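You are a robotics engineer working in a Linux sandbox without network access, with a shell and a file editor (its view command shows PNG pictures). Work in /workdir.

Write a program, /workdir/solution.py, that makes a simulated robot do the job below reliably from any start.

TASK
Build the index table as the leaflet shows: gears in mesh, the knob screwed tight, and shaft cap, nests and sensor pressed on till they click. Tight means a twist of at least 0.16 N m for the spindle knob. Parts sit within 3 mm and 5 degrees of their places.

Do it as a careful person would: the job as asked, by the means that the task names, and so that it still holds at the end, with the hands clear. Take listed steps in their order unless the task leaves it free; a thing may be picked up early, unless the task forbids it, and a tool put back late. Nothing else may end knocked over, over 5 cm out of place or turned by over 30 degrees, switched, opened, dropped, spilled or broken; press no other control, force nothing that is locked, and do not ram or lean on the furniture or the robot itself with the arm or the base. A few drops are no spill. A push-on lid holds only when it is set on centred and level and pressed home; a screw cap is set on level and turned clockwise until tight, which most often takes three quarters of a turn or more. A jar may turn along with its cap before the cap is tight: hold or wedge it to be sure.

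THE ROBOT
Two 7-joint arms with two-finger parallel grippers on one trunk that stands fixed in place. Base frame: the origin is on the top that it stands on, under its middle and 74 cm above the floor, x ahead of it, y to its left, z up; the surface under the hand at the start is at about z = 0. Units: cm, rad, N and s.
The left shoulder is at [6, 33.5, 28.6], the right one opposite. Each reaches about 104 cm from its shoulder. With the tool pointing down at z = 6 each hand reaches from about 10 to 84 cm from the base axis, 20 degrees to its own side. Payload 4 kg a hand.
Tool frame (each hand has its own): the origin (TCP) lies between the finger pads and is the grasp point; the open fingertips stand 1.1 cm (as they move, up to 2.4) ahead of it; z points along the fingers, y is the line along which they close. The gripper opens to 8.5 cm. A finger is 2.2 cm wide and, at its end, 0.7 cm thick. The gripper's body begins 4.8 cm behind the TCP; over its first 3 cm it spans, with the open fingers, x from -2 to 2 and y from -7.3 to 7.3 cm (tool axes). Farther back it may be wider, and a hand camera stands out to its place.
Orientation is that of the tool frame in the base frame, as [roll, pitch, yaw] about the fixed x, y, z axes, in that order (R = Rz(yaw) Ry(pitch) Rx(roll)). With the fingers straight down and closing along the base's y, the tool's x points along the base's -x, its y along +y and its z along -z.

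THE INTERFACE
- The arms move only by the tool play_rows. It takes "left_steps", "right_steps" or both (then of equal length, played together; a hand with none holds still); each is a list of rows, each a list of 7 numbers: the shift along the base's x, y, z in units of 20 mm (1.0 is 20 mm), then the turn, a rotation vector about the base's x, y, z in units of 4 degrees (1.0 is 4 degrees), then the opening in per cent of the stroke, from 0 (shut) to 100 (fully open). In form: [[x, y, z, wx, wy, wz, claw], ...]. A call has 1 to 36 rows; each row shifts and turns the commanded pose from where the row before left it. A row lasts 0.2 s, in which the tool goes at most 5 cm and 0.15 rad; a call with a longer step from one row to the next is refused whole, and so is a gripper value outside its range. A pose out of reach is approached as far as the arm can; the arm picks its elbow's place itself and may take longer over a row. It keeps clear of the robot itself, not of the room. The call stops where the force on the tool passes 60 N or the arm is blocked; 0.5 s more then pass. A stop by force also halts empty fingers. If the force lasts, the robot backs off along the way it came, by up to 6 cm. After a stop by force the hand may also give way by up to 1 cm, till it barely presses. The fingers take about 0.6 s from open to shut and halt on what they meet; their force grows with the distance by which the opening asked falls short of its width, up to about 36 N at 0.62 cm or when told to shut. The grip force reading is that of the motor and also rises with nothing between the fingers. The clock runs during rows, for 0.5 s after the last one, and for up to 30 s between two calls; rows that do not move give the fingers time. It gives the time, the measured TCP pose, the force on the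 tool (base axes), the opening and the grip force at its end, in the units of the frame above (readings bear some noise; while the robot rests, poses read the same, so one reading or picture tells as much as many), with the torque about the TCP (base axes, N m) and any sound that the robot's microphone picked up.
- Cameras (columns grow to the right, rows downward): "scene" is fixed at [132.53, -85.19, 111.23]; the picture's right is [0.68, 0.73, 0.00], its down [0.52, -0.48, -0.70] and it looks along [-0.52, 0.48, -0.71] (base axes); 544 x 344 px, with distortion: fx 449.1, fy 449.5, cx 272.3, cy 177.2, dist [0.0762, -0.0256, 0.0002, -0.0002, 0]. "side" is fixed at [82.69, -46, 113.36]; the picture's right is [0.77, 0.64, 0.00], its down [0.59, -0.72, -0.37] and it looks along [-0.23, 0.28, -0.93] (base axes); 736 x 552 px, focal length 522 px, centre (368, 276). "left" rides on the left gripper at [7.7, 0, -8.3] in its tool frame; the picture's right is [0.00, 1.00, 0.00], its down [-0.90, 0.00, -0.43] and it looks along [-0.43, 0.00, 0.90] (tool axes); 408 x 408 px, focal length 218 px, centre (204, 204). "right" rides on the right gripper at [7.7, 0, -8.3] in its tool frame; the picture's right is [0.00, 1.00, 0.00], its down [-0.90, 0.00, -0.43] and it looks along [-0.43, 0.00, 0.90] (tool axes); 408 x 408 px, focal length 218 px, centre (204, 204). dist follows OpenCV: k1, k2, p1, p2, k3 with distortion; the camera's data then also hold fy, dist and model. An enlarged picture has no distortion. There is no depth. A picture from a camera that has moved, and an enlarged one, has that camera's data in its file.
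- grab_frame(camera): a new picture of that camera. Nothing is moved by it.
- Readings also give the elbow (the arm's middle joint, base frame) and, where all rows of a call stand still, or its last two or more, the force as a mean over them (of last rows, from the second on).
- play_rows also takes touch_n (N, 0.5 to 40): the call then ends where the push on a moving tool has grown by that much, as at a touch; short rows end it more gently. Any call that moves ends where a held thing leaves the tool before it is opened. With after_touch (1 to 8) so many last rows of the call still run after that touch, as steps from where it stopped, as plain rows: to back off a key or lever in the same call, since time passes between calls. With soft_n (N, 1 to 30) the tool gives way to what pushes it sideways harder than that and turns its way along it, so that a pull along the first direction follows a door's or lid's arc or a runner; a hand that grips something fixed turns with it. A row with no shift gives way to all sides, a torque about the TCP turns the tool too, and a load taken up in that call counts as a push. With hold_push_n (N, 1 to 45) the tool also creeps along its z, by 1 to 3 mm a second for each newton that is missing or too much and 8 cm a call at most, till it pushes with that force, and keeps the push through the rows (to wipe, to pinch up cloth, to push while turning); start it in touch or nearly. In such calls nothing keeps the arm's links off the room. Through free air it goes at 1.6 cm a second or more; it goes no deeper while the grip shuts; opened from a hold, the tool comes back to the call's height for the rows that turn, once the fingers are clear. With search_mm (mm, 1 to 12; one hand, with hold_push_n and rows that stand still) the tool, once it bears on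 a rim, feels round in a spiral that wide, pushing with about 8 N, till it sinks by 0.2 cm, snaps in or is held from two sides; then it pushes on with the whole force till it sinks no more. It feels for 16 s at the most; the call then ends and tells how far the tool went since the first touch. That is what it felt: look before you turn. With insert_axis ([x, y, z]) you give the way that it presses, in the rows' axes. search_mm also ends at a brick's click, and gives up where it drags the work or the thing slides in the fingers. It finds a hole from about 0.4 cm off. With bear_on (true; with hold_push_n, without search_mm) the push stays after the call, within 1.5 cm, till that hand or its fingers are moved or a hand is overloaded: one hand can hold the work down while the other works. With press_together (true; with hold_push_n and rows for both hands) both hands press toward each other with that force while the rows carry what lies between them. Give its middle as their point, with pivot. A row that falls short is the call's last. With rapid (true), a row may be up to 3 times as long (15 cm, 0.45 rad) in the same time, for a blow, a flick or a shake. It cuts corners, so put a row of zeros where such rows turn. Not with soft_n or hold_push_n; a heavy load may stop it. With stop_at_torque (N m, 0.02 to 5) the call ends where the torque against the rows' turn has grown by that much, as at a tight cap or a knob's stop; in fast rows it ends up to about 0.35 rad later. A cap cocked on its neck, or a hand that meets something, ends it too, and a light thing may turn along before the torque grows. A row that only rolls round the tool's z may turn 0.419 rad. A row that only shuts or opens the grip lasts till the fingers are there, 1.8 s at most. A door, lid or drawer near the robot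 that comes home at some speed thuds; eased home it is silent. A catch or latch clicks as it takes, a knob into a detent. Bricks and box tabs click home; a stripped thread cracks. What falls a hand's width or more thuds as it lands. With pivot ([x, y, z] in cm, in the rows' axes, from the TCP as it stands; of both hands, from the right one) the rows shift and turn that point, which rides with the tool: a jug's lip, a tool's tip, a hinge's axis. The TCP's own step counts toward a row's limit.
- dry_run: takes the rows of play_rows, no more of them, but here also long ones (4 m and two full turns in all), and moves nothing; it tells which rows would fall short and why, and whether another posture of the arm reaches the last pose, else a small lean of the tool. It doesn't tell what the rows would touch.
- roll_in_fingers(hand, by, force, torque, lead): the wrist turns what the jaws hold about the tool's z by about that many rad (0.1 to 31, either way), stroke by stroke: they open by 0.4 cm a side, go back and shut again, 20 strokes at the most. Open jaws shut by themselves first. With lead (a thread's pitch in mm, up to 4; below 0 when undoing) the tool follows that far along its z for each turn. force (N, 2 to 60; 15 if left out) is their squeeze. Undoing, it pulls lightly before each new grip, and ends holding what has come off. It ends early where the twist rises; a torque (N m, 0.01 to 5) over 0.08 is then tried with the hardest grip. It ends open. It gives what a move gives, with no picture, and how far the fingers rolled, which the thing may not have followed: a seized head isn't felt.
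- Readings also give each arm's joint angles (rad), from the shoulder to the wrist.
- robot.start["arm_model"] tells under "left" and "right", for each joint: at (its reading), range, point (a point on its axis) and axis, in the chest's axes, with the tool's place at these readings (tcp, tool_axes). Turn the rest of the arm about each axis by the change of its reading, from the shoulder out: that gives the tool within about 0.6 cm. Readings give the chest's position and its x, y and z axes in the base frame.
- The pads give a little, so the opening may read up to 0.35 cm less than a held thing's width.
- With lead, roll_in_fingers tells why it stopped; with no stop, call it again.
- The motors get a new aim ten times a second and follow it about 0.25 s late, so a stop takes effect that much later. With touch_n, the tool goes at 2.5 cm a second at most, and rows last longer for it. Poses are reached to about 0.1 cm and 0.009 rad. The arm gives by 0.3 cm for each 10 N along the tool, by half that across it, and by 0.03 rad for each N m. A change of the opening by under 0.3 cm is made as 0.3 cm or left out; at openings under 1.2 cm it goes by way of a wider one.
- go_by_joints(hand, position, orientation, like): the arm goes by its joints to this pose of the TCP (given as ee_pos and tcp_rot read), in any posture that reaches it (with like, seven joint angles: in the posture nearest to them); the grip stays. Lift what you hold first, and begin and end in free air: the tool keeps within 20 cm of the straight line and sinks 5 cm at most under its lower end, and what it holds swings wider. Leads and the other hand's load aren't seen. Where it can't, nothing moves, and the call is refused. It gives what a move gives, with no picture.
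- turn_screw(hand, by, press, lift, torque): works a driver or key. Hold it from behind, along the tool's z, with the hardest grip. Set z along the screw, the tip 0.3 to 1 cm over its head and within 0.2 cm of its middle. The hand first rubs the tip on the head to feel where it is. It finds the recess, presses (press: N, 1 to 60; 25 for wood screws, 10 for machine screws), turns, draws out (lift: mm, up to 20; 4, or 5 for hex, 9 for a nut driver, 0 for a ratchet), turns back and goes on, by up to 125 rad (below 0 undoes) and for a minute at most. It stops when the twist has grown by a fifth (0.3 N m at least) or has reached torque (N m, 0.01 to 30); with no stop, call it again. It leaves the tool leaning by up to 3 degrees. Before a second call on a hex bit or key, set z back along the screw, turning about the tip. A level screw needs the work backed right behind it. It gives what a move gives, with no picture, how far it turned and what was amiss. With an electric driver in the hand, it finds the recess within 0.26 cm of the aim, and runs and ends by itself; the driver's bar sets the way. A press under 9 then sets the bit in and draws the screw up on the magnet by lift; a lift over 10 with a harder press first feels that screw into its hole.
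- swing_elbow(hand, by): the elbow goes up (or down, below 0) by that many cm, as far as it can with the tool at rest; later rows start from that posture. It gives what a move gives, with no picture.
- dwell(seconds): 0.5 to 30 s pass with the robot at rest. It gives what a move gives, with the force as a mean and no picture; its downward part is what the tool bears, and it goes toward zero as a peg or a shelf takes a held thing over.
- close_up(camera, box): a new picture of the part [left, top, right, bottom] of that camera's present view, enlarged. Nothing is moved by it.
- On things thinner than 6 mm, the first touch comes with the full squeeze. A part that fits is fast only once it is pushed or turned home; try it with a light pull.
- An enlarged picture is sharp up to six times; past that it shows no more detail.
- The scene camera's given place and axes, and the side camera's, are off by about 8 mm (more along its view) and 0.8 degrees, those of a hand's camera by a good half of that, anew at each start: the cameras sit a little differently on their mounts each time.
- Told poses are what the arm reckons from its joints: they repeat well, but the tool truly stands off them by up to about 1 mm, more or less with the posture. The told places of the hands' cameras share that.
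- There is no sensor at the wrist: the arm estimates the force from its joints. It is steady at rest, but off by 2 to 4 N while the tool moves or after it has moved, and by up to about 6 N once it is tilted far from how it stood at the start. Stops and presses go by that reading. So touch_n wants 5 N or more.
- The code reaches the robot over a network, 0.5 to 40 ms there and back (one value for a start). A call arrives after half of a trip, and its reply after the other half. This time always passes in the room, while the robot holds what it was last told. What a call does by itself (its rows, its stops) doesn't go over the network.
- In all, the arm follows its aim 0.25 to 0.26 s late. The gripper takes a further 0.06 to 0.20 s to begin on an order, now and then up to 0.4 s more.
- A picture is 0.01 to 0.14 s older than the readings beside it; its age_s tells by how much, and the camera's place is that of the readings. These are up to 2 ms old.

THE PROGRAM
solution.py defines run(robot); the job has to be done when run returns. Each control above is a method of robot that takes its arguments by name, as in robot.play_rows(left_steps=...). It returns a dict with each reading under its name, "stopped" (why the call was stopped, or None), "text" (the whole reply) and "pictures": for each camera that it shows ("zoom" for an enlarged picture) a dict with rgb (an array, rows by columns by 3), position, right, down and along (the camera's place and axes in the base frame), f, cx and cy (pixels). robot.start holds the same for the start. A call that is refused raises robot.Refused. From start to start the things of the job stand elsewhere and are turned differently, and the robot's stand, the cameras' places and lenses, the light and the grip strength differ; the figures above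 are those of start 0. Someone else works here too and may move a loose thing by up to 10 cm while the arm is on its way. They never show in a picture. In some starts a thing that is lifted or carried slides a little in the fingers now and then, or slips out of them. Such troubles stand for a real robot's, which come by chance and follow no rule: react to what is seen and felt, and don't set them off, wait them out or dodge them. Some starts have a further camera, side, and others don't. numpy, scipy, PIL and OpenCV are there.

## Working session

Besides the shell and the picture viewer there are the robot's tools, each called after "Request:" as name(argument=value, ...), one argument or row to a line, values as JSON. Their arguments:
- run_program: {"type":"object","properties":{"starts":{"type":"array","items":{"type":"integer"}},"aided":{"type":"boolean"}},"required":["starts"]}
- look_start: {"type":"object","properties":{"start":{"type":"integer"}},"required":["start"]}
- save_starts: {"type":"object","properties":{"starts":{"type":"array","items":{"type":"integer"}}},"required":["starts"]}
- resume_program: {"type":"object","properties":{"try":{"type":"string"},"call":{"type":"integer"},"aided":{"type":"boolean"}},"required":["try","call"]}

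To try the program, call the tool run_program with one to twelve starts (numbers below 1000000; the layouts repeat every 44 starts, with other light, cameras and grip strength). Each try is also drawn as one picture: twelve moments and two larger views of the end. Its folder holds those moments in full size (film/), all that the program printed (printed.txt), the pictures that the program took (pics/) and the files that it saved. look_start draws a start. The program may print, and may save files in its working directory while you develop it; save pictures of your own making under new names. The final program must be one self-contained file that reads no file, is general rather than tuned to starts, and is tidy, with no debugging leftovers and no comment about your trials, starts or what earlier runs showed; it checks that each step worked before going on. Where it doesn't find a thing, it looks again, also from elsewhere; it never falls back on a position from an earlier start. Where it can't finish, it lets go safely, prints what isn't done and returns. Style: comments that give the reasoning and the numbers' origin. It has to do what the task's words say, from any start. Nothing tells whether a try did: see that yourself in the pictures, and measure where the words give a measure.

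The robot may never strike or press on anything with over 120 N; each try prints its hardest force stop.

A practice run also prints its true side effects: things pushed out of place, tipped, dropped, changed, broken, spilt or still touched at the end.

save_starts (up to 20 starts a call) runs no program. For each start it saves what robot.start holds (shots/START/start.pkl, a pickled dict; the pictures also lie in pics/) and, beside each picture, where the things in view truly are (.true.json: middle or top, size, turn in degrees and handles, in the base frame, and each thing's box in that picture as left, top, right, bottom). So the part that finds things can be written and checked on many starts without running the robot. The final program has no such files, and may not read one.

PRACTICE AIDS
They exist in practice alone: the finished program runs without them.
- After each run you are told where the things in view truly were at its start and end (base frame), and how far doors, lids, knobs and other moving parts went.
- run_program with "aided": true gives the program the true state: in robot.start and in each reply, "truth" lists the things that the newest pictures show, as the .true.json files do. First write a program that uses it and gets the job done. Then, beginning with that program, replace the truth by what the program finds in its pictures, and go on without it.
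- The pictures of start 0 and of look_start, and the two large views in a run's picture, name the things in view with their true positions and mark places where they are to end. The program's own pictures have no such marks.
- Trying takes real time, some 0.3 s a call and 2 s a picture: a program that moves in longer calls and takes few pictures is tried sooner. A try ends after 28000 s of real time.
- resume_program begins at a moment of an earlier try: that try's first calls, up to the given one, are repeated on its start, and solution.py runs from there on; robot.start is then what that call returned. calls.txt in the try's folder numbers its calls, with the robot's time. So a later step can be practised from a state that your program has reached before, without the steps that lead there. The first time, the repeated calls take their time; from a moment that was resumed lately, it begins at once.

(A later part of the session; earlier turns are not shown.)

```bash
cd /workdir; cat src/10_head* src/20_vision*
```

```text
"""Builds the index table in the leaflet's order: bearing, large gear, small gear, shaft cap,
index disc, collar, spindle knob, four nests, position sensor.

The bolted base plate and the leaflet are found in the first pictures. Each hand camera is then
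calibrated on the plate, because its told place is some 5 mm off and the parts fit with 0.4 mm
of play. Parts are found and measured by fitting their known edges to enlarged pictures. A part
is set on with the fingers straight down; one that no arm can take so, or that has fallen over,
is first moved with the fingers leaning. A step counts as done once its part is seen in place
and, where there is one, its click was heard or its twist reached; else it is tried anew from
wherever the part now lies. Lengths are in cm, angles in rad, forces in N.
"""
import re
from dataclasses import dataclass, field
from functools import lru_cache, partial
from itertools import product

import cv2
import numpy as np
from scipy.optimize import least_squares
from scipy.sparse.csgraph import dijkstra
from scipy.spatial.transform import Rotation

UP = np.array([0.0, 0.0, 1.0])


class Trouble(Exception):
    """A step did not work out."""


class Refusal(Trouble):
    """The robot would not make a move."""


class Missing(Trouble):
    """A part is nowhere to be seen."""


class Cramped(Trouble):
    """No hand gets to a place with the room that it is to keep."""


def report(trouble):
    print(f"Note: {trouble}.")


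# ---------------------------------------------------------------- geometry

def spin(axis, angle):
    """Rotation matrices about a unit axis, for one angle or an array of them."""
    x, y, z = axis
    cross = np.array([[0.0, -z, y], [z, 0.0, -x], [-y, x, 0.0]])
    angle = np.asarray(angle, float)[..., None, None]
    return np.eye(3) + np.sin(angle) * cross + (1 - np.cos(angle)) * (cross @ cross)


def wrap(angle, period=2 * np.pi):
    return (angle + period / 2) % period - period / 2


def norm(vectors):
    return np.linalg.norm(vectors, axis=-1)


def grid(*axes):
    return np.stack(np.meshgrid(*axes, indexing="ij"), -1).reshape(-1, len(axes))


def span(half, step):
    return np.arange(-round(half / step), round(half / step) + 1) * step


@dataclass
class Pose:
    at: np.ndarray
    axes: np.ndarray = field(default_factory=lambda: np.eye(3))

    @staticmethod
    def flat(x, y, z=0.0, yaw=0.0):
        return Pose(np.array([x, y, z], float), spin(UP, yaw))

    def __call__(self, points):
        return np.asarray(points, float) @ self.axes.T + self.at

    def __mul__(self, other):
        return Pose(self(other.at), self.axes @ other.axes)

    def inverse(self):
        return Pose(-self.at @ self.axes, self.axes.T)

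    def moved(self, shift, turn=(0, 0, 0)):
        """Shifted, and turned about its own origin, both in the outer frame's axes."""
        return Pose(self.at + shift, Rotation.from_rotvec(turn).as_matrix() @ self.axes)

    def spun(self, angles):
        return [self * Pose.flat(0, 0, 0, angle) for angle in angles]

    @property
    def yaw(self):
        """Of a thing on its side, the heading of its own z."""
        if abs(self.axes[2, 2]) < 0.7:
            return np.arctan2(self.axes[1, 2], self.axes[0, 2])
        return np.arctan2(-self.axes[0, 1], self.axes[1, 1])

    @property
    def tilt(self):
        return np.arccos(np.clip(self.axes[2, 2], -1, 1))


def fingers_down(heading, lean=0.0):
    """Tool axes with the hand camera looking toward the heading. A lean above 0 swings the
    fingertips that way and the camera down; the fingers always close along a level line."""
    return spin(UP, heading) @ spin((0, 1, 0), -np.asarray(lean)) @ np.diag([-1.0, 1.0, -1.0])


def box(low, high):
    """A convex solid as rows of (outward normal, offset)."""
    return np.c_[np.vstack([np.eye(3), -np.eye(3)]), np.r_[high, -np.array(low, float)]]


def placed_solid(solid, pose):
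    normals = solid[:, :3] @ pose.axes.T
    return np.c_[normals, solid[:, 3] + normals @ pose.at]


# ---------------------------------------------------------------- what the things look like
# A wire is a set of samples on a thing's sharp edges: for each its point, its tangent and the
# direction from which it can be seen. All sizes were measured in calibrated close-ups.

def ring(radius, z, centre=(0, 0), outward=0.0, upward=1.0):
    angle = np.linspace(0, 2 * np.pi, int(np.clip(24 * radius, 16, 72)), endpoint=False)
    out = np.c_[np.cos(angle), np.sin(angle), 0 * angle]
    return np.stack([radius * out + [*centre, z], np.cross(UP, out), outward * out + upward * UP], 1)


def line(start, end, count, facing=UP):
    start, along = np.array(start, float), np.subtract(end, start)
    points = start + along * ((np.arange(count) + 1) / (count + 1))[:, None]
    return np.stack(np.broadcast_arrays(points, along / norm(along), np.array(facing, float)), 1)


def outline(corners, z, count):
    return np.vstack([line((*a, z), (*b, z), count) for a, b in zip(corners, np.roll(corners, -1, 0))])


def square(half, z):
    return outline(half * np.array([(1, 1), (-1, 1), (-1, -1), (1, -1)]), z, 8)


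def flanks(radius, low, high, eye):
    """The outline of a cylinder round the z axis as seen from the eye."""
    middle, half = np.arctan2(eye[1], eye[0]), np.arccos(min(radius / norm(eye[:2]), 1))
    feet = [spin(UP, middle + side * half)[:, 0] * radius for side in (1, -1)]
    return np.vstack([line(foot + low * UP, foot + high * UP, 10, eye * (1, 1, 0)) for foot in feet])


def placed_wire(wire, pose):
    moved = wire @ pose.axes.T
    moved[:, 0] += pose.at
    return moved


def teeth(count, flank, z, first, samples):
    """Both flanks of each tooth; flank lists (radius, half width) from the root to the tip."""
    tooth = np.vstack([line((r0, side * w0, z), (r1, side * w1, z), samples)
                       for side in (1, -1) for (r0, w0), (r1, w1) in zip(flank, flank[1:])])
    return np.vstack([tooth @ spin(UP, first + 2 * np.pi * k / count).T for k in range(count)])


LARGE_TEETH, SMALL_TEETH = 44, 14
PEGS = np.array([(5.3, 0.0), (0.0, 5.3), (-5.3, 0.0), (0.0, -5.3)])
SHAFT = (7.3, 0.0)      # in the plate's frame: origin under the spindle, x toward the short shaft
STUD = (-7.5, -6.0)
PLATE_TOP, SPINDLE_TOP, SHAFT_TOP, STUD_TOP = 3.0, 11.6, 6.05, 4.52
PLATE_CORNERS = np.array([(-9.25, -7.73), (12.23, -7.73), (12.23, 7.73), (-9.25, 7.73)])
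BENCH_LOW, BENCH_HIGH = np.array([-61.5, -33.5]), np.array([68.5, 46.5])
PLATE_MARKS = np.vstack([
    *(ring(0.34, 3.04, screw) for screw in [(-8.3, 6.8), (11.3, 6.8), (11.3, -6.8)]),
    ring(1.18, 3.76, SHAFT, -1, 0), ring(1.18, PLATE_TOP, SHAFT, 1, 0),
    ring(0.3, SHAFT_TOP, SHAFT), ring(0.5, STUD_TOP, STUD), ring(0.3, SPINDLE_TOP)])
PLATE_WIRE = np.vstack([outline(PLATE_CORNERS, PLATE_TOP, 20), PLATE_MARKS])
SPINDLE_WIRE = np.vstack([ring(0.3, SPINDLE_TOP), ring(0.595, 10.39, outward=1, upward=0.2)])
PLATE_SOLIDS = [box((-9.5, -8, -1), (12.5, 8, PLATE_TOP)), box((-11.7, -3.3, -1), (14.7, 3.3, 0.6)),
                box((5.4, 7, -1), (9.2, 14, 3.6))]      # body, feet, motor
PLATE_POSTS = [(0, 0, 0.6, SPINDLE_TOP), (*SHAFT, 0.4, SHAFT_TOP), (*SHAFT, 1.2, 3.8),
               (*STUD, 0.6, STUD_TOP), (*STUD, 1.2, 3.5)]       # x, y, radius, top
WALLS = [np.array([[1, 0, 0, BENCH_LOW[0] - 2]]), np.array([[0, -1, 0, -BENCH_HIGH[1] - 2]])]

# The leaflet is a board 42 wide that leans back by 19.3 over a height of 26.5.
LEAFLET_CORNERS = np.array([(-21, -9.65, 0), (21, -9.65, 0), (21, 9.0, 26.5), (-21, 9.0, 26.5)])
LEAFLET_FRONT = np.array([0, -26.5, 18.65]) / np.hypot(26.5, 18.65)
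LEAFLET_SOLID = np.vstack([box((-21, -9.65, -1), (21, 9.65, 26.5)),
                           [*LEAFLET_FRONT, LEAFLET_FRONT @ LEAFLET_CORNERS[0]]])
LEAFLET_WIRE = np.vstack([line(a, b, 30, LEAFLET_FRONT)
                          for a, b in zip(LEAFLET_CORNERS, np.roll(LEAFLET_CORNERS, -1, 0))])

# Colours as the (lowest, highest) log ratios red : green and blue : green, counted from the
# bench top's own; that takes out each camera's brightness and colour cast.
COLOURS = {"grey": ((0.14, -0.06), (0.40, 0.32)), "yellow": ((0.15, -2.5), (0.65, -0.13)),
           "red": ((0.55, -0.6), (3.0, 0.4)), "blue": ((-2.5, 0.36), (0.08, 1.3)),
           "teal": ((-2.5, 0.03), (-0.08, 0.30)), "bench": ((-0.1, -0.1), (0.1, 0.08)),
           "room": ((-0.9, -2.5), (0.12, -0.25))}


SURE = 0.6      # the share of a wire on edges from which a fit is believed
ON_SIDE, UPSIDE_DOWN = np.pi / 2, np.pi
# The ways a part may lie, as (heading, tilt): on either end, or at any tilt, since it may lean on something.
WAYS = [(0.0, 0.0), (0.0, UPSIDE_DOWN), *product(np.arange(6) * np.pi / 3, ON_SIDE + span(1.4, 0.2))]


@dataclass(frozen=True, eq=False)
class Kind:
    name: str
    colour: str
    wire: np.ndarray
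    body: tuple             # stacked cylinders as (radius, top), from the foot up
    width: float            # where the fingers take it
    floor: float            # the fingertips stay above this height
    period: float = 0.0     # turn after which it looks the same; 0 for a round part
    count: int = 1
    hidden: tuple = ()      # the further edges that show once it has fallen over; the wide parts don't
    bright: float = 0.0     # up to this height its side mirrors the bench, and has no outline

    @property
    def radius(self):
        return self.body[0][0]

    @property
    def height(self):
        return self.body[-1][1]

    @property
    def reach(self):
        return np.hypot(self.radius, self.height / 2)

    def all_round(self, eye):
        """Its wire from any side."""
        return np.vstack([self.wire, *self.hidden, flanks(self.width / 2, self.bright + 0.2, self.height - 0.2, eye)])

    def lift(self, tilt):
        """The height of its middle over its lowest point."""
        return self.radius * abs(np.sin(tilt)) + self.height / 2 * abs(np.cos(tilt))

    def resting(self, spot, yaw=0.0, tilt=0.0):
        """The part with its middle over a spot of what it rests on, and its top tilted toward the yaw."""
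        axes = spin(UP, yaw) @ spin((0, 1, 0), tilt)
        return Part(self, Pose(spot + self.lift(tilt) * UP - self.height / 2 * axes[:, 2], axes))


def peg_wire(eye):
    """A peg of the disc, in the frame of the nest that goes on it."""
    return np.vstack([ring(0.3, 0.73), flanks(0.39, 0.1, 0.6, eye)])


def underside(*radii):
    return np.vstack([ring(radius, 0.0, upward=-1) for radius in radii])


def hoop(radius, z):
    """An edge round a part's side."""
    return ring(radius, z, outward=1, upward=0)


BEARING = Kind("bearing", "grey", np.vstack([ring(r, 1.0) for r in (1.8, 1.44, 0.945, 0.72)]),
               ((1.8, 1.0),), 3.6, 0.0, hidden=(underside(1.8, 1.44, 0.945, 0.72), hoop(1.8, 0.0), hoop(1.8, 1.0)))
LARGE_GEAR = Kind("large gear", "grey", np.vstack([
    teeth(LARGE_TEETH, [(5.2, 0.25), (5.5, 0.17), (5.75, 0.08)], 0.9, np.pi / LARGE_TEETH, 1),
    ring(1.7, 3.1, outward=0.6), square(1.0, 5.1), ring(0.65, 5.1)]),
    ((5.75, 0.9), (1.7, 3.1), (1.42, 5.1)), 3.4, 1.1, np.pi / 2)
SMALL_GEAR = Kind("small gear", "yellow", np.vstack([
    teeth(SMALL_TEETH, [(1.45, 0.176), (1.75, 0.17), (2.01, 0.065)], 1.4, 0.0, 2), ring(0.44, 1.4)]),
    ((2.0, 1.4),), 4.0, 0.0, 2 * np.pi / SMALL_TEETH, hidden=(underside(0.44), hoop(1.9, 0.0), hoop(1.9, 1.4)))
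CAP = Kind("shaft cap", "blue", np.vstack([
    ring(0.75, 1.4), ring(0.9, 1.25, outward=1), ring(0.9, 0.0, outward=1, upward=-0.1)]),
    ((0.9, 1.4),), 1.8, 0.0, hidden=(underside(0.9, 0.5),))
PEG_TOPS = np.vstack([ring(0.3, 1.53, peg) for peg in PEGS])
DISC = Kind("index disc", "red", np.vstack([ring(7.5, 0.78), ring(2.06, 2.3), square(1.046, 2.3), PEG_TOPS]),
    ((7.5, 0.8), (2.06, 2.3)), 4.1, 0.8, np.pi / 2)
COLLAR = Kind("collar", "yellow", np.vstack([ring(1.6, 1.05), ring(0.72, 1.05), ring(0.64, 0.97, outward=-1)]),
              ((1.6, 1.05),), 3.2, 0.0, hidden=(underside(1.6, 0.72), hoop(1.6, 0.0), hoop(1.6, 1.05)))
KNOB = Kind("spindle knob", "grey", np.vstack([ring(1.4, 1.9), ring(1.59, 1.7, outward=1)]),
            ((1.6, 1.9),), 3.2, 0.0, hidden=(underside(1.6, 0.6), hoop(1.6, 0.0), hoop(1.6, 1.3)))
NEST = Kind("nest", "grey", np.vstack([ring(2.0, 1.8), ring(1.68, 1.8), ring(0.43, 0.72, outward=-1)]),
            ((2.0, 1.8),), 4.0, 0.25, count=4, hidden=(underside(2.0, 0.43), hoop(2.0, 0.0), hoop(2.0, 1.8)))
SENSOR = Kind("position sensor", "teal", np.vstack([
    ring(0.75, 4.6), ring(0.9, 4.45, outward=1), ring(0.9, 3.35, outward=1, upward=-0.1),
    ring(1.0, 1.0, outward=1, upward=0), ring(1.0, 0.0, outward=1, upward=-0.1)]),
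    ((1.0, 4.6),), 1.8, 2.0, hidden=(underside(1.0, 0.6),), bright=3.2)
KINDS = [BEARING, LARGE_GEAR, SMALL_GEAR, CAP, DISC, COLLAR, KNOB, NEST, SENSOR]


@dataclass(eq=False)
class Part:
    kind: Kind
    pose: Pose

    @property
    def middle(self):
        return self.pose(self.kind.height / 2 * UP)

    @property
    def flat(self):
        """Whether it lies on one of its ends."""
        return np.sin(self.pose.tilt) < 0.1

    @property
    def tilt(self):
        return UPSIDE_DOWN * round(self.pose.tilt / UPSIDE_DOWN) if self.flat else self.pose.tilt

    @property
    def spot(self):
        """The point under its middle of what it rests on."""
        return self.middle - self.kind.lift(self.tilt) * UP

    @property
    def wire(self):
        return self.kind.all_round if self.tilt else self.kind.wire

    def flipped(self):
        """Turned end for end."""
        return self.kind.resting(self.spot, self.pose.yaw + np.pi, UPSIDE_DOWN - self.tilt)

    def settled(self):
        """As it comes to rest when it is let go on the bench."""
        return self.kind.resting(self.spot * (1, 1, 0), self.pose.yaw, ON_SIDE * round(self.tilt / ON_SIDE))

    def face(self):
        """Points on its upper side that have the colour of its kind."""
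        radius, top = self.kind.body[0]
        if self.flat:
            return self.pose(ring(0.65 * radius, 0.0 if self.tilt else top)[:, 0])
        return self.pose(line((-0.8 * radius, 0, 0.75 * top), (-0.8 * radius, 0, 0.95 * top), 8)[:, 0])

    def posts(self):
        """Upright cylinders (x, y, radius, top) that enclose it."""
        if self.tilt:
            return [(*self.middle[:2], self.kind.reach, 2 * self.middle[2] - self.spot[2])]
        return [(*self.pose.at[:2], radius, self.pose.at[2] + top) for radius, top in self.kind.body]

    def balls(self):
        """Balls (x, y, z, radius) that enclose it; a wide part gets rings of small ones."""
        radius = self.kind.radius
        if radius < 3:
            return np.array([[*self.middle, self.kind.reach]])
        rims = np.vstack([ring(radius - 1, 0.5)[::4, 0], ring(radius - 3.2, 0.5)[::8, 0]])
        return np.vstack([np.c_[self.pose(rims), np.full(len(rims), 1.4)], [*self.middle, 3.0]])


@dataclass(eq=False)
class Seat:
    """Where a part belongs, in the plate's frame, and the top of the post that it goes on."""
< truncated lines 351-488 >
...est + k] for k in range(3))
        offset = steps[best] + 0.25 * (before - after) / np.minimum(before - 2 * peak + after, -1e-6)
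        found = (worth.max(1) > 0) & self.inside(pixels, reach + 2)
        return pixels + np.where(found, offset, 0)[:, None] * normal, normal, found

    def support(self, wire, pose):
        """The share of a wire's visible samples that lie on an edge: grain alone gives about 0.2,
        a true fit over 0.7. Where both sides of a sample are black, a missing edge tells little."""
        wire = self.place(wire, pose)
        wire = wire[self.shown(wire)]
        if len(wire) < 8:
            return 0.0
        pixels, normal, found = self.edges(wire, 4)
        hits = found & (norm(pixels - self.pixel(wire[:, 0])) < 1.0)
        sides = (self.pixel(wire[:, 0]) + np.multiply.outer((-4, 4), normal)).astype(np.float32)
        lit = cv2.remap(self.smooth, sides[..., 0], sides[..., 1], cv2.INTER_LINEAR).max((0, 2)) > DARK
        return hits.sum() / np.where(hits | lit, 1, 0.3).sum()

    def search(self, wire, guesses, half, step, axes=np.eye(3)[:2]):
        """The best pose on rasters round the guesses, shifted along two axes."""
        return self.scan(wire, guesses, grid(*(span(each, step) for each in np.broadcast_to(half, 2))) @ axes, step)

    def scan(self, wire, guesses, shifts, step):
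        """Of the guesses with any of the shifts, which lie a step apart, the pose whose samples
        meet the most contrast across their edges and not along them."""
        sigma = max(0.6 * step * self.scale(guesses[0].at), 0.6)
        blurred = cv2.GaussianBlur(self.smooth, (0, 0), sigma)
        gx, gy = (cv2.Sobel(blurred, -1, *order) * np.hypot(sigma, 1) / 8 for order in ((1, 0), (0, 1)))
        # Doubled angles make an edge's two polarities alike; 3 grey levels is a faint edge.
        power = (gx ** 2 + gy ** 2).sum(-1)
        weight = 1 / (power + 3 * np.sqrt(power) + 1)
        cos2, sin2 = (gx ** 2 - gy ** 2).sum(-1) * weight, (2 * gx * gy).sum(-1) * weight
        field_ = np.pad(cos2 + 1j * sin2, 1)
        best = (-np.inf, guesses[0])
        for guess in guesses:
            placed = self.place(wire, guess)
            placed = placed[self.shown(placed)]
            if len(placed) < 8:
                continue
            normal = self.across(placed)[2] @ (1, -1j)
            pixels = np.clip(self.pixel(placed[:, 0] + shifts[:, None]), -1, self.size).round().astype(int) + 1
            score = (field_[pixels[..., 1], pixels[..., 0]] * normal ** 2).real.mean(1)
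            if score.max() > best[0]:
                best = (score.max(), guess.moved(shifts[score.argmax()]))
        return best[1]

    def refine(self, wire, pose, spread, frame=np.eye(3)):
        """A pose fitted to the edges. spread is how far it may be off: a shift, then a turn, in
        the frame's axes. A robust loss drops samples that caught a shadow or a glint."""
        spread, values = np.array(spread, float), np.zeros(6)

        def moved(trial):
            return pose.moved(frame @ trial[:3], frame @ trial[3:])

        for reach in (5, 3, 2):
            placed = self.place(wire, moved(values))
            pixels, normal, found = self.edges(placed, reach)
            use = found & self.shown(placed)
            points = moved(values).inverse()(placed[use, 0])

            def misfit(trial):
                errors = ((self.pixel(moved(trial)(points)) - pixels[use]) * normal[use]).sum(1) * 4 / reach
                return np.r_[np.sign(errors) * np.sqrt(np.log1p(errors ** 2)), trial / spread]

            values = least_squares(misfit, values, x_scale=spread, max_nfev=12).x
        return moved(values)


def in_sight(eye, points, balls, solids):
    """Whether the lines from the eye to the points miss all balls (x, y, z, radius) and solids."""
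    rays = points - eye
    length = norm(rays)
    rays = (rays / length[:, None]).astype(np.float32)
    centres = (balls[:, :3] - eye).astype(np.float32)
    outside = (centres ** 2).sum(1) - balls[:, 3] ** 2
    ahead = rays @ centres[outside > 0].T
    free = ~((ahead > np.sqrt(outside[outside > 0])) & (ahead < length[:, None] + balls[outside > 0, 3])).any(1)
    for solid in solids:
        rate = rays @ solid[:, :3].T
        meets = (solid[:, 3] - solid[:, :3] @ eye) / np.where(np.abs(rate) < 1e-9, 1e-9, rate)
        enters, leaves = np.where(rate < 0, meets, 0).max(1), np.where(rate >= 0, meets, np.inf).min(1)
        free &= ~((enters < leaves) & (enters < length - 0.3))
    return free


def match_upright(view, kind, guess, half):
    """An upright part's pose on the level of the guess and within half of it."""
    pose, turns = guess, (0.0,)
    if kind is SMALL_GEAR:
        turns = np.arange(6) * kind.period / 6
    if kind is LARGE_GEAR:      # its teeth first, then the tooth that the square points at
        pitch = 2 * np.pi / LARGE_TEETH
        pose = view.search(np.vstack([ring(5.4, 0.9), kind.wire[-56:]]), [pose], half, 0.25)
        pose = view.search(kind.wire, pose.spun(np.arange(6) * pitch / 6), min(half, 0.7), 0.1)
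        pose = view.search(square(1.0, 5.1), pose.spun(np.arange(LARGE_TEETH // 4) * pitch), 0.2, 0.1)
        half, turns = 0.2, span(pitch / 6, pitch / 6)
    if kind is DISC:            # its rim first, then the turn of the pegs and the square
        pose = view.search(ring(7.5, 0.78), [pose], half, 0.2)
        half, turns = 0.3, np.arange(60) * kind.period / 60
    pose = view.search(kind.wire, pose.spun(turns), half, 0.1)
    return view.refine(kind.wire, pose, (0.3, 0.3, FIXED, FIXED, FIXED, 0.1 if kind.period else FIXED))


def match_fallen(view, kind, guess, half):
    """A fallen part's pose on the level of the guess and within half of it. Unless the guess lies
    flat, its heading may be off by 0.5 and its tilt by 0.1."""
    part = Part(kind, guess)
    level, free = part.spot[2], not part.flat
    for half, step, turn in ((half, 0.15, 0.5), (0.2, 0.05, 0.1)):
        poses = [kind.resting(part.spot, yaw, part.tilt).pose for yaw in part.pose.yaw + span(turn * free, turn / 4)]
        part = Part(kind, view.search(kind.all_round, poses, half, step))
    for tip in (0.03, 0.0):     # a change of tilt takes it off its level, so it is put back and fitted again
        spread = np.maximum((0.1, 0.1, 0, 0, tip * free, 0.05 * free), FIXED)
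        part = Part(kind, view.refine(kind.all_round, part.pose, spread, spin(UP, part.pose.yaw)))
        part = kind.resting(np.r_[part.spot[:2], level], part.pose.yaw, part.tilt)
    return part.pose


def likeness(view, part):
    """How well a part fits the picture: 0 if its colour is wrong."""
    coloured = view.sample(view.coloured(part.kind.colour), part.face()).mean() > 0.4
    return coloured * view.support(part.wire, part.pose)


def match_part(view, guess, half):
    """A part like the guess as the picture shows it, and how well it fits."""
    part = Part(guess.kind, (match_fallen if guess.tilt else match_upright)(view, guess.kind, guess.pose, half))
    return part, likeness(view, part)


def edge_count(view, part):
    """Of all that shows of a part, the samples that lie on an edge less those that don't."""
    wire = part.kind.all_round
    return view.shown(view.place(wire, part.pose)).sum() * (2 * view.support(wire, part.pose) - 1)


def convincing(view, part):
    """Seen edge on, a grey part is a mere oblong, and corners of the robot, the leaflet or the machine
    fit that with a count of up to 50. So it has to do better, or have bench or shadow all round it."""
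    if part.flat or part.kind.colour != "grey" or edge_count(view, part) > 60:
        return True
    halo = Pose(part.middle, view.pose.axes)(ring(part.kind.reach + 0.3, 0)[:, 0])
    bare = view.coloured("bench") | (view.smooth.max(-1) < DARK)
    return (view.sample(bare, halo) & view.sees(halo)).mean() > 0.7


def match_best(view, guesses, half):
    """Of several ways for a part to lie, the one that explains the most edges, and how well it fits.
    The first guess and an upright one start 10 ahead, as some parts have both ends alike."""
    matches = [match_part(view, guess, half) for guess in guesses]
    counts = [edge_count(view, part) + 10 * (k == 0 or not part.tilt) if fit else -np.inf
              for k, (part, fit) in enumerate(matches)]
    return matches[np.argmax(counts)]


def match_again(view, part):
    """A known part in a nearer picture; None if it isn't there. A glint may wash out its colour.
    One that has fallen over may have settled at another tilt, or have been seen the wrong way round."""
    if not part.tilt:
        pose = match_upright(view, part.kind, part.pose, 0.8)
        return Part(part.kind, pose) if view.support(part.wire, pose) > SURE - 0.05 else None
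    guesses = [part.kind.resting(part.spot, part.pose.yaw, part.tilt + over)
               for over in ((0,) if part.flat else (0, 0.2, -0.2))]
    seen, fit = match_best(view, guesses + [guess.flipped() for guess in guesses], 0.8)
    return seen if fit > SURE - 0.15 else None


def match_seated(view, guess):
    """A part on its post, where it may be caught up to 2.2 too high, and how well it fits."""
    kind = guess.kind
    poses = guess.pose.spun(span(min(kind.period / 2, 0.23), 0.1 / kind.radius))
    pose = view.scan(kind.wire, poses, grid(span(0.1, 0.1), span(0.1, 0.1), np.arange(-0.3, 2.3, 0.1)), 0.07)
    pose = view.refine(kind.wire, pose, (0.05, 0.05, 0.2, FIXED, FIXED, 0.05 if kind.period else FIXED))
    return Part(kind, pose), likeness(view, Part(kind, pose))


def match_table(view, plate, filled):
    """The table's turn from the plate's axes, and how well that fits. The large gear tells it or,
    once the disc hides that, the pegs and the nests on them."""
    if DISC_SEAT in filled:
        nests = [placed_wire(NEST.wire, seat.home) for seat in filled if seat.kind is NEST]
        wire = np.vstack([placed_wire(PEG_TOPS, DISC_SEAT.home), *nests])
        pose = view.search(wire, plate.spun(span(np.pi, 0.015)), 0.1, 0.1)
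        pose = view.refine(wire, pose, (0.05, 0.05, 0.1, FIXED, FIXED, 0.05))
    else:
        wire, pose = LARGE_GEAR.wire, match_upright(view, LARGE_GEAR, plate * GEAR_SEAT.home, 0.1)
    return wrap(pose.yaw - plate.yaw), view.support(wire, pose)


def match_held(view, tool, held):
    """A held part's pose in the tool's frame, and how well it fits. Between the pads it can slide
    by about 1, tip, and roll a little. A slide along the line of sight only changes its size in
    the picture, so several distances are tried; the nearer a fit is to the known hold, the likelier."""
    kind, expected, sideways = held.kind, tool * held.pose, tool.axes[:, 1]
    sight = tool(held.middle) - view.pose.at
    plane = np.array([sight, np.cross(sight, sideways)]) / norm(sight)

    def search(pose, half, step, tip):
        tipped = [pose.moved(0 * UP, angle * sideways) for angle in span(tip, min(2 * step / kind.reach, tip / 2))]
        rolls = span(0.3 / kind.reach * bool(kind.period), step / kind.reach)
        return view.search(kind.wire, [each for guess in tipped for each in guess.spun(rolls)], half, step, plane)

    coarse = max(0.025 * kind.reach, 0.07)
    starts = [search(expected.moved(farther * plane[0]), (0, 1.2), coarse, 0.35) for farther in span(1.2, 0.4)]
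    spread = (0.2, 0.05, 0.1, 0.005, 0.05, 0.1 if kind.period else FIXED)
    fits = [view.refine(kind.wire, search(start, (0.15, 0.15), 0.4 * coarse, 0.04), spread, tool.axes)
            for start in [expected] + starts]
    pose = max(fits, key=lambda pose: view.support(kind.wire, pose) - 0.15 * np.tanh(3 * norm(pose.at - expected.at)))
    return tool.inverse() * pose, view.support(kind.wire, pose)


def match_plate(view, guess):
    """The plate's pose in a hand camera's picture. The camera may be 1 nearer or farther than
    told, and a wire of the wrong size catches on the chamfers, so several distances are tried."""
    rough, fits = view.search(PLATE_WIRE, guess.spun(span(0.09, 0.015)), 3.5, 0.35), []
    for farther in span(1.0, 0.5):
        pose = view.search(PLATE_WIRE, rough.moved(farther * view.pose.axes[:, 2]).spun(span(0.03, 0.006)), 0.8, 0.1)
        fits.append(view.refine(PLATE_WIRE, pose, (0.5, 0.5, 0.5, 0.02, 0.02, 0.03)))
    return max(fits, key=partial(view.support, PLATE_WIRE))


def find_plate(views):
    """The plate's pose, to about 2 cm, from wide pictures: a grey rectangle with bench top round
    it, bolted at a known place on a bench of known outline, which also tells front from back."""
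    cells = span(160, 1.0)
    bench_evidence = plate_evidence = 0
    for view in views:
        floor = np.c_[grid(cells, cells), np.zeros(len(cells) ** 2)]
        bench, clear = view.coloured("bench").astype(np.float32), view.open_pixels(0)
        bench_evidence = bench_evidence + view.sample(clear * (bench - view.coloured("room")), floor)
        plate_evidence = plate_evidence + view.sample(clear * (view.coloured("grey") - bench), floor + PLATE_TOP * UP)
    maps = [np.clip(e, -1.5, 1.5).reshape(len(cells), -1).astype(np.float32)
            for e in (bench_evidence, plate_evidence)]
    offsets = grid(span(90, 1.0), span(90, 1.0))
    best = (-np.inf, None)
    for yaw in np.radians(np.arange(0, 360, 2.0)):
        local, score = offsets @ spin(UP, yaw)[:2, :2], 0
        for evidence, low, high, band in ((maps[0], BENCH_LOW, BENCH_HIGH, 6), (maps[1], *PLATE_CORNERS[::2], 4)):
            depth = np.minimum(local - low, high - local).min(1)
            pattern = (np.sign(depth) * (np.abs(depth) < band)).reshape(181, 181).astype(np.float32)
            score = score + cv2.matchTemplate(evidence, pattern / np.abs(pattern).sum(), cv2.TM_CCORR)
        if score.max() > best[0]:
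            x, y = np.unravel_index(score.argmax(), score.shape)
            best = (score.max(), Pose.flat(cells[x + 90], cells[y + 90], 0, yaw))
    return best[1], best[0]


def find_leaflet(views, plate):
    """The leaflet's pose, on the half of the bench behind the plate: a board without any green,
    with the green of the bench or the wall all round its edge."""
    centre = LEAFLET_CORNERS.mean(0)
    edge = LEAFLET_WIRE[::3, 0]
    outward = np.cross(LEAFLET_WIRE[::3, 1], LEAFLET_FRONT)
    points = np.vstack([edge - 1.2 * outward, (edge + centre) / 2, edge + 1.2 * outward])
    signs = np.repeat([1, 0.5, -1], len(edge))
    paper = [view.open_pixels(0) * np.where(view.coloured("bench") | view.coloured("room"), -1, 1) for view in views]
    shifts = np.c_[grid(span(45, 1.0), np.arange(15, 42, 1.0)), np.zeros(91 * 27)]
    best = (-np.inf, None)
    for yaw in span(0.6, 0.04):
        spots = plate(points @ spin(UP, yaw).T + shifts[:, None])
        score = sum(view.sample(image, spots) @ signs for view, image in zip(views, paper)) / np.abs(signs).sum()
        if score.max() > best[0]:
            best = (score.max(), plate * Pose.flat(*shifts[score.argmax()], yaw))
    return best[1], best[0]
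```

```bash
cd /workdir; sed -n 345,370p src/10_head.py; sed -n 1,125p src/20_vision.py
```

```text
        return np.vstack([np.c_[self.pose(rims), np.full(len(rims), 1.4)], [*self.middle, 3.0]])


@dataclass(eq=False)
class Seat:
    """Where a part belongs, in the plate's frame, and the top of the post that it goes on."""
    kind: Kind
    home: Pose      # with the table square to the plate
    post_top: float

    def pose(self, turn):
        """With the table turned."""
        if self.kind is SMALL_GEAR:
            return self.home * Pose.flat(0, 0, 0, -turn * LARGE_TEETH / SMALL_TEETH)
        return Pose.flat(0, 0, 0, turn * (self.kind in (LARGE_GEAR, DISC, NEST))) * self.home


# The leaflet's steps; each height is that of the shoulder or the part that it rests on.
GEAR_SEAT = Seat(LARGE_GEAR, Pose.flat(0, 0, 4.0), SPINDLE_TOP)
DISC_SEAT = Seat(DISC, Pose.flat(0, 0, 7.1), SPINDLE_TOP)
NEST_SEATS = [Seat(NEST, Pose.flat(*peg, 7.9), 8.65) for peg in PEGS]
SEATS = [Seat(BEARING, Pose.flat(0, 0, PLATE_TOP), SPINDLE_TOP), GEAR_SEAT,
         Seat(SMALL_GEAR, Pose.flat(*SHAFT, 3.8), SHAFT_TOP), Seat(CAP, Pose.flat(*SHAFT, 5.3), SHAFT_TOP), DISC_SEAT,
         Seat(COLLAR, Pose.flat(0, 0, 9.4), SPINDLE_TOP), Seat(KNOB, Pose.flat(0, 0, 10.45), SPINDLE_TOP),
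         *NEST_SEATS, Seat(SENSOR, Pose.flat(*STUD, 3.5), STUD_TOP)]

# ---------------------------------------------------------------- pictures

FIXED = 1e-4    # the spread of a parameter that is known
DARK = 14       # under this grey level the grain drowns most edges


class View:
    """A picture with its camera. mount corrects the camera's told place: a shift and a rotation
    vector in the camera's own axes. balls and solids are what may stand in the line of sight."""

    def __init__(self, picture, mount=np.zeros(6), balls=np.zeros((0, 4)), solids=(), bench_tint=None):
        self.rgb, self.balls, self.solids = np.asarray(picture["rgb"]), balls, list(solids)
        u, _, vt = np.linalg.svd(np.array([picture["right"], picture["down"], picture["along"]]).T)
        self.told = Pose(np.array(picture["position"], float), u @ vt)
        self.focal = np.array([picture["f"], picture.get("fy", picture["f"])])
        self.centre = np.array([picture["cx"], picture["cy"]]) - 0.5     # pixel centres are whole numbers
        self.radial = picture.get("dist", (0.0, 0.0))[:2]
        self.size = np.array(self.rgb.shape[1::-1])
        self.smooth = cv2.GaussianBlur(self.rgb.astype(np.float32), (0, 0), 0.9)
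        self.mount(mount)
        # The offset of 6 grey levels keeps the grain of dark pixels from passing for colour.
        logs = np.log(cv2.GaussianBlur(self.smooth, (0, 0), 0.6) + 6)
        tint = logs[..., ::2] - logs[..., 1:2]
        if bench_tint is None:
            # The bench top is the picture's main pale green: (-0.25, -0.16), give or take 0.15 of cast.
            lit = tint[logs[..., 1] > np.log(40)][::5]
            trials = grid(span(0.3, 0.02), span(0.3, 0.02)) + (-0.25, -0.16)
            counts = np.array([(norm(lit[::9] - trial) < 0.04).sum() for trial in trials])
            bench_tint = trials[np.argmax((counts + 1) * np.exp(-(norm(trials - trials.mean(0)) / 0.2) ** 2))]
        self.bench_tint, self.tint = bench_tint, tint - bench_tint

    def balance(self, bench_pixels):
        offset = np.median(self.tint[bench_pixels], 0)
        self.bench_tint, self.tint = self.bench_tint + offset, self.tint - offset

    def mount(self, mount):
        self.pose = self.told * Pose(mount[:3], Rotation.from_rotvec(mount[3:]).as_matrix())

    def _bulge(self, plane):
        r2 = np.minimum((plane ** 2).sum(-1, keepdims=True), 1.5)
        return 1 + self.radial[0] * r2 + self.radial[1] * r2 ** 2

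    def pixel(self, points):
        local = (points - self.pose.at) @ self.pose.axes
        plane = local[..., :2] / np.maximum(local[..., 2:], 1e-3)
        return (plane * self._bulge(plane) if any(self.radial) else plane) * self.focal + self.centre

    def ray(self, pixels):
        plane = bent = (pixels - self.centre) / self.focal
        for _ in range(4 * any(self.radial)):
            plane = bent / self._bulge(plane)
        rays = np.concatenate([plane, np.ones_like(plane[..., :1])], -1) @ self.pose.axes.T
        return rays / norm(rays)[..., None]

    def ground(self, pixels, z):
        rays = self.ray(pixels)
        return self.pose.at + rays * (z - self.pose.at[2]) / np.minimum(rays[..., 2:], -1e-3)

    def scale(self, point):
        """Pixels to the cm at a point."""
        return self.focal[0] / max((point - self.pose.at) @ self.pose.axes[:, 2], 1.0)

    def inside(self, pixels, border=0):
        return ((pixels >= border) & (pixels <= self.size - 1 - border)).all(-1)

    def sees(self, points):
        return self.inside(self.pixel(points), 3) & in_sight(self.pose.at, points, self.balls, self.solids)

    def coloured(self, colour):
        low, high = COLOURS[colour]
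        return ((self.tint > low) & (self.tint < high)).all(-1)

    def sample(self, image, points):
        """The image's values at the points' pixels, 0 outside the picture."""
        pixels = np.clip(self.pixel(points), -1, self.size).round().astype(int) + 1
        return np.pad(image, 1)[pixels[..., 1], pixels[..., 0]]

    def open_pixels(self, z, balls=None, solids=None):
        """The pixels whose sight reaches down to the height z; worked out on a coarser raster."""
        columns, rows = (np.linspace(1, n - 2, n // 3) for n in self.size)
        points = self.ground(grid(rows, columns)[:, ::-1], z)
        free = in_sight(self.pose.at, points, self.balls if balls is None else balls, solids or self.solids)
        free = free.reshape(len(rows), -1)
        return cv2.resize(free.astype(np.uint8), tuple(map(int, self.size))) > 0

    def place(self, wire, pose):
        """A wire at a pose. One with flanks is given as a function of the eye's place."""
        return placed_wire(wire(pose.inverse()(self.pose.at)) if callable(wire) else wire, pose)

    def shown(self, wire):
        """Which samples of a placed wire face this camera, unhidden. Those at a grazing angle are
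        left out: they crowd on one line, and would fit any straight edge."""
        rays = self.pose.at - wire[:, 0]
        return ((wire[:, 2] * rays).sum(1) > 0.1 * norm(rays)) & self.sees(wire[:, 0])

    def across(self, wire):
        """The samples' pixels, and the picture's unit vectors along and across their edges."""
        pixels = self.pixel(wire[:, 0])
        along = self.pixel(wire[:, 0] + 0.01 * wire[:, 1]) - pixels
        along /= norm(along)[:, None] + 1e-9
        return pixels, along, along[:, ::-1] * (1, -1)

    def edges(self, wire, reach):
        """For each sample the nearby edge across it, within reach pixels: its pixel, its normal
        and whether there is one. Colour edges count as much as those of brightness."""
        pixels, along, normal = self.across(wire)
        steps = span(reach + 1, 0.5)
        profile = 0
        for side in (-1.5, 0, 1.5):
            spots = (pixels + side * along)[:, None] + steps[:, None] * normal[:, None]
            spots = np.clip(spots, -9, 9999).astype(np.float32)
            profile = profile + cv2.remap(self.smooth, spots[..., 0], spots[..., 1], cv2.INTER_CUBIC) / 3
        slope = norm(profile[:, 2:] - profile[:, :-2])
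        middle, steps = slope[:, 1:-1], steps[2:-2]
        peaks = (middle >= slope[:, 2:]) & (middle > slope[:, :-2]) & (middle > 2.5)    # above the grain
        worth = peaks * np.sqrt(middle) * np.exp(-0.7 * (steps / reach) ** 2)
        best, each = worth.argmax(1), np.arange(len(wire))
        before, peak, after = (slope[each, best + k] for k in range(3))
        offset = steps[best] + 0.25 * (before - after) / np.minimum(before - 2 * peak + after, -1e-6)
        found = (worth.max(1) > 0) & self.inside(pixels, reach + 2)
        return pixels + np.where(found, offset, 0)[:, None] * normal, normal, found

    def support(self, wire, pose):
        """The share of a wire's visible samples that lie on an edge: grain alone gives about 0.2,
        a true fit over 0.7. Where both sides of a sample are black, a missing edge tells little."""
```

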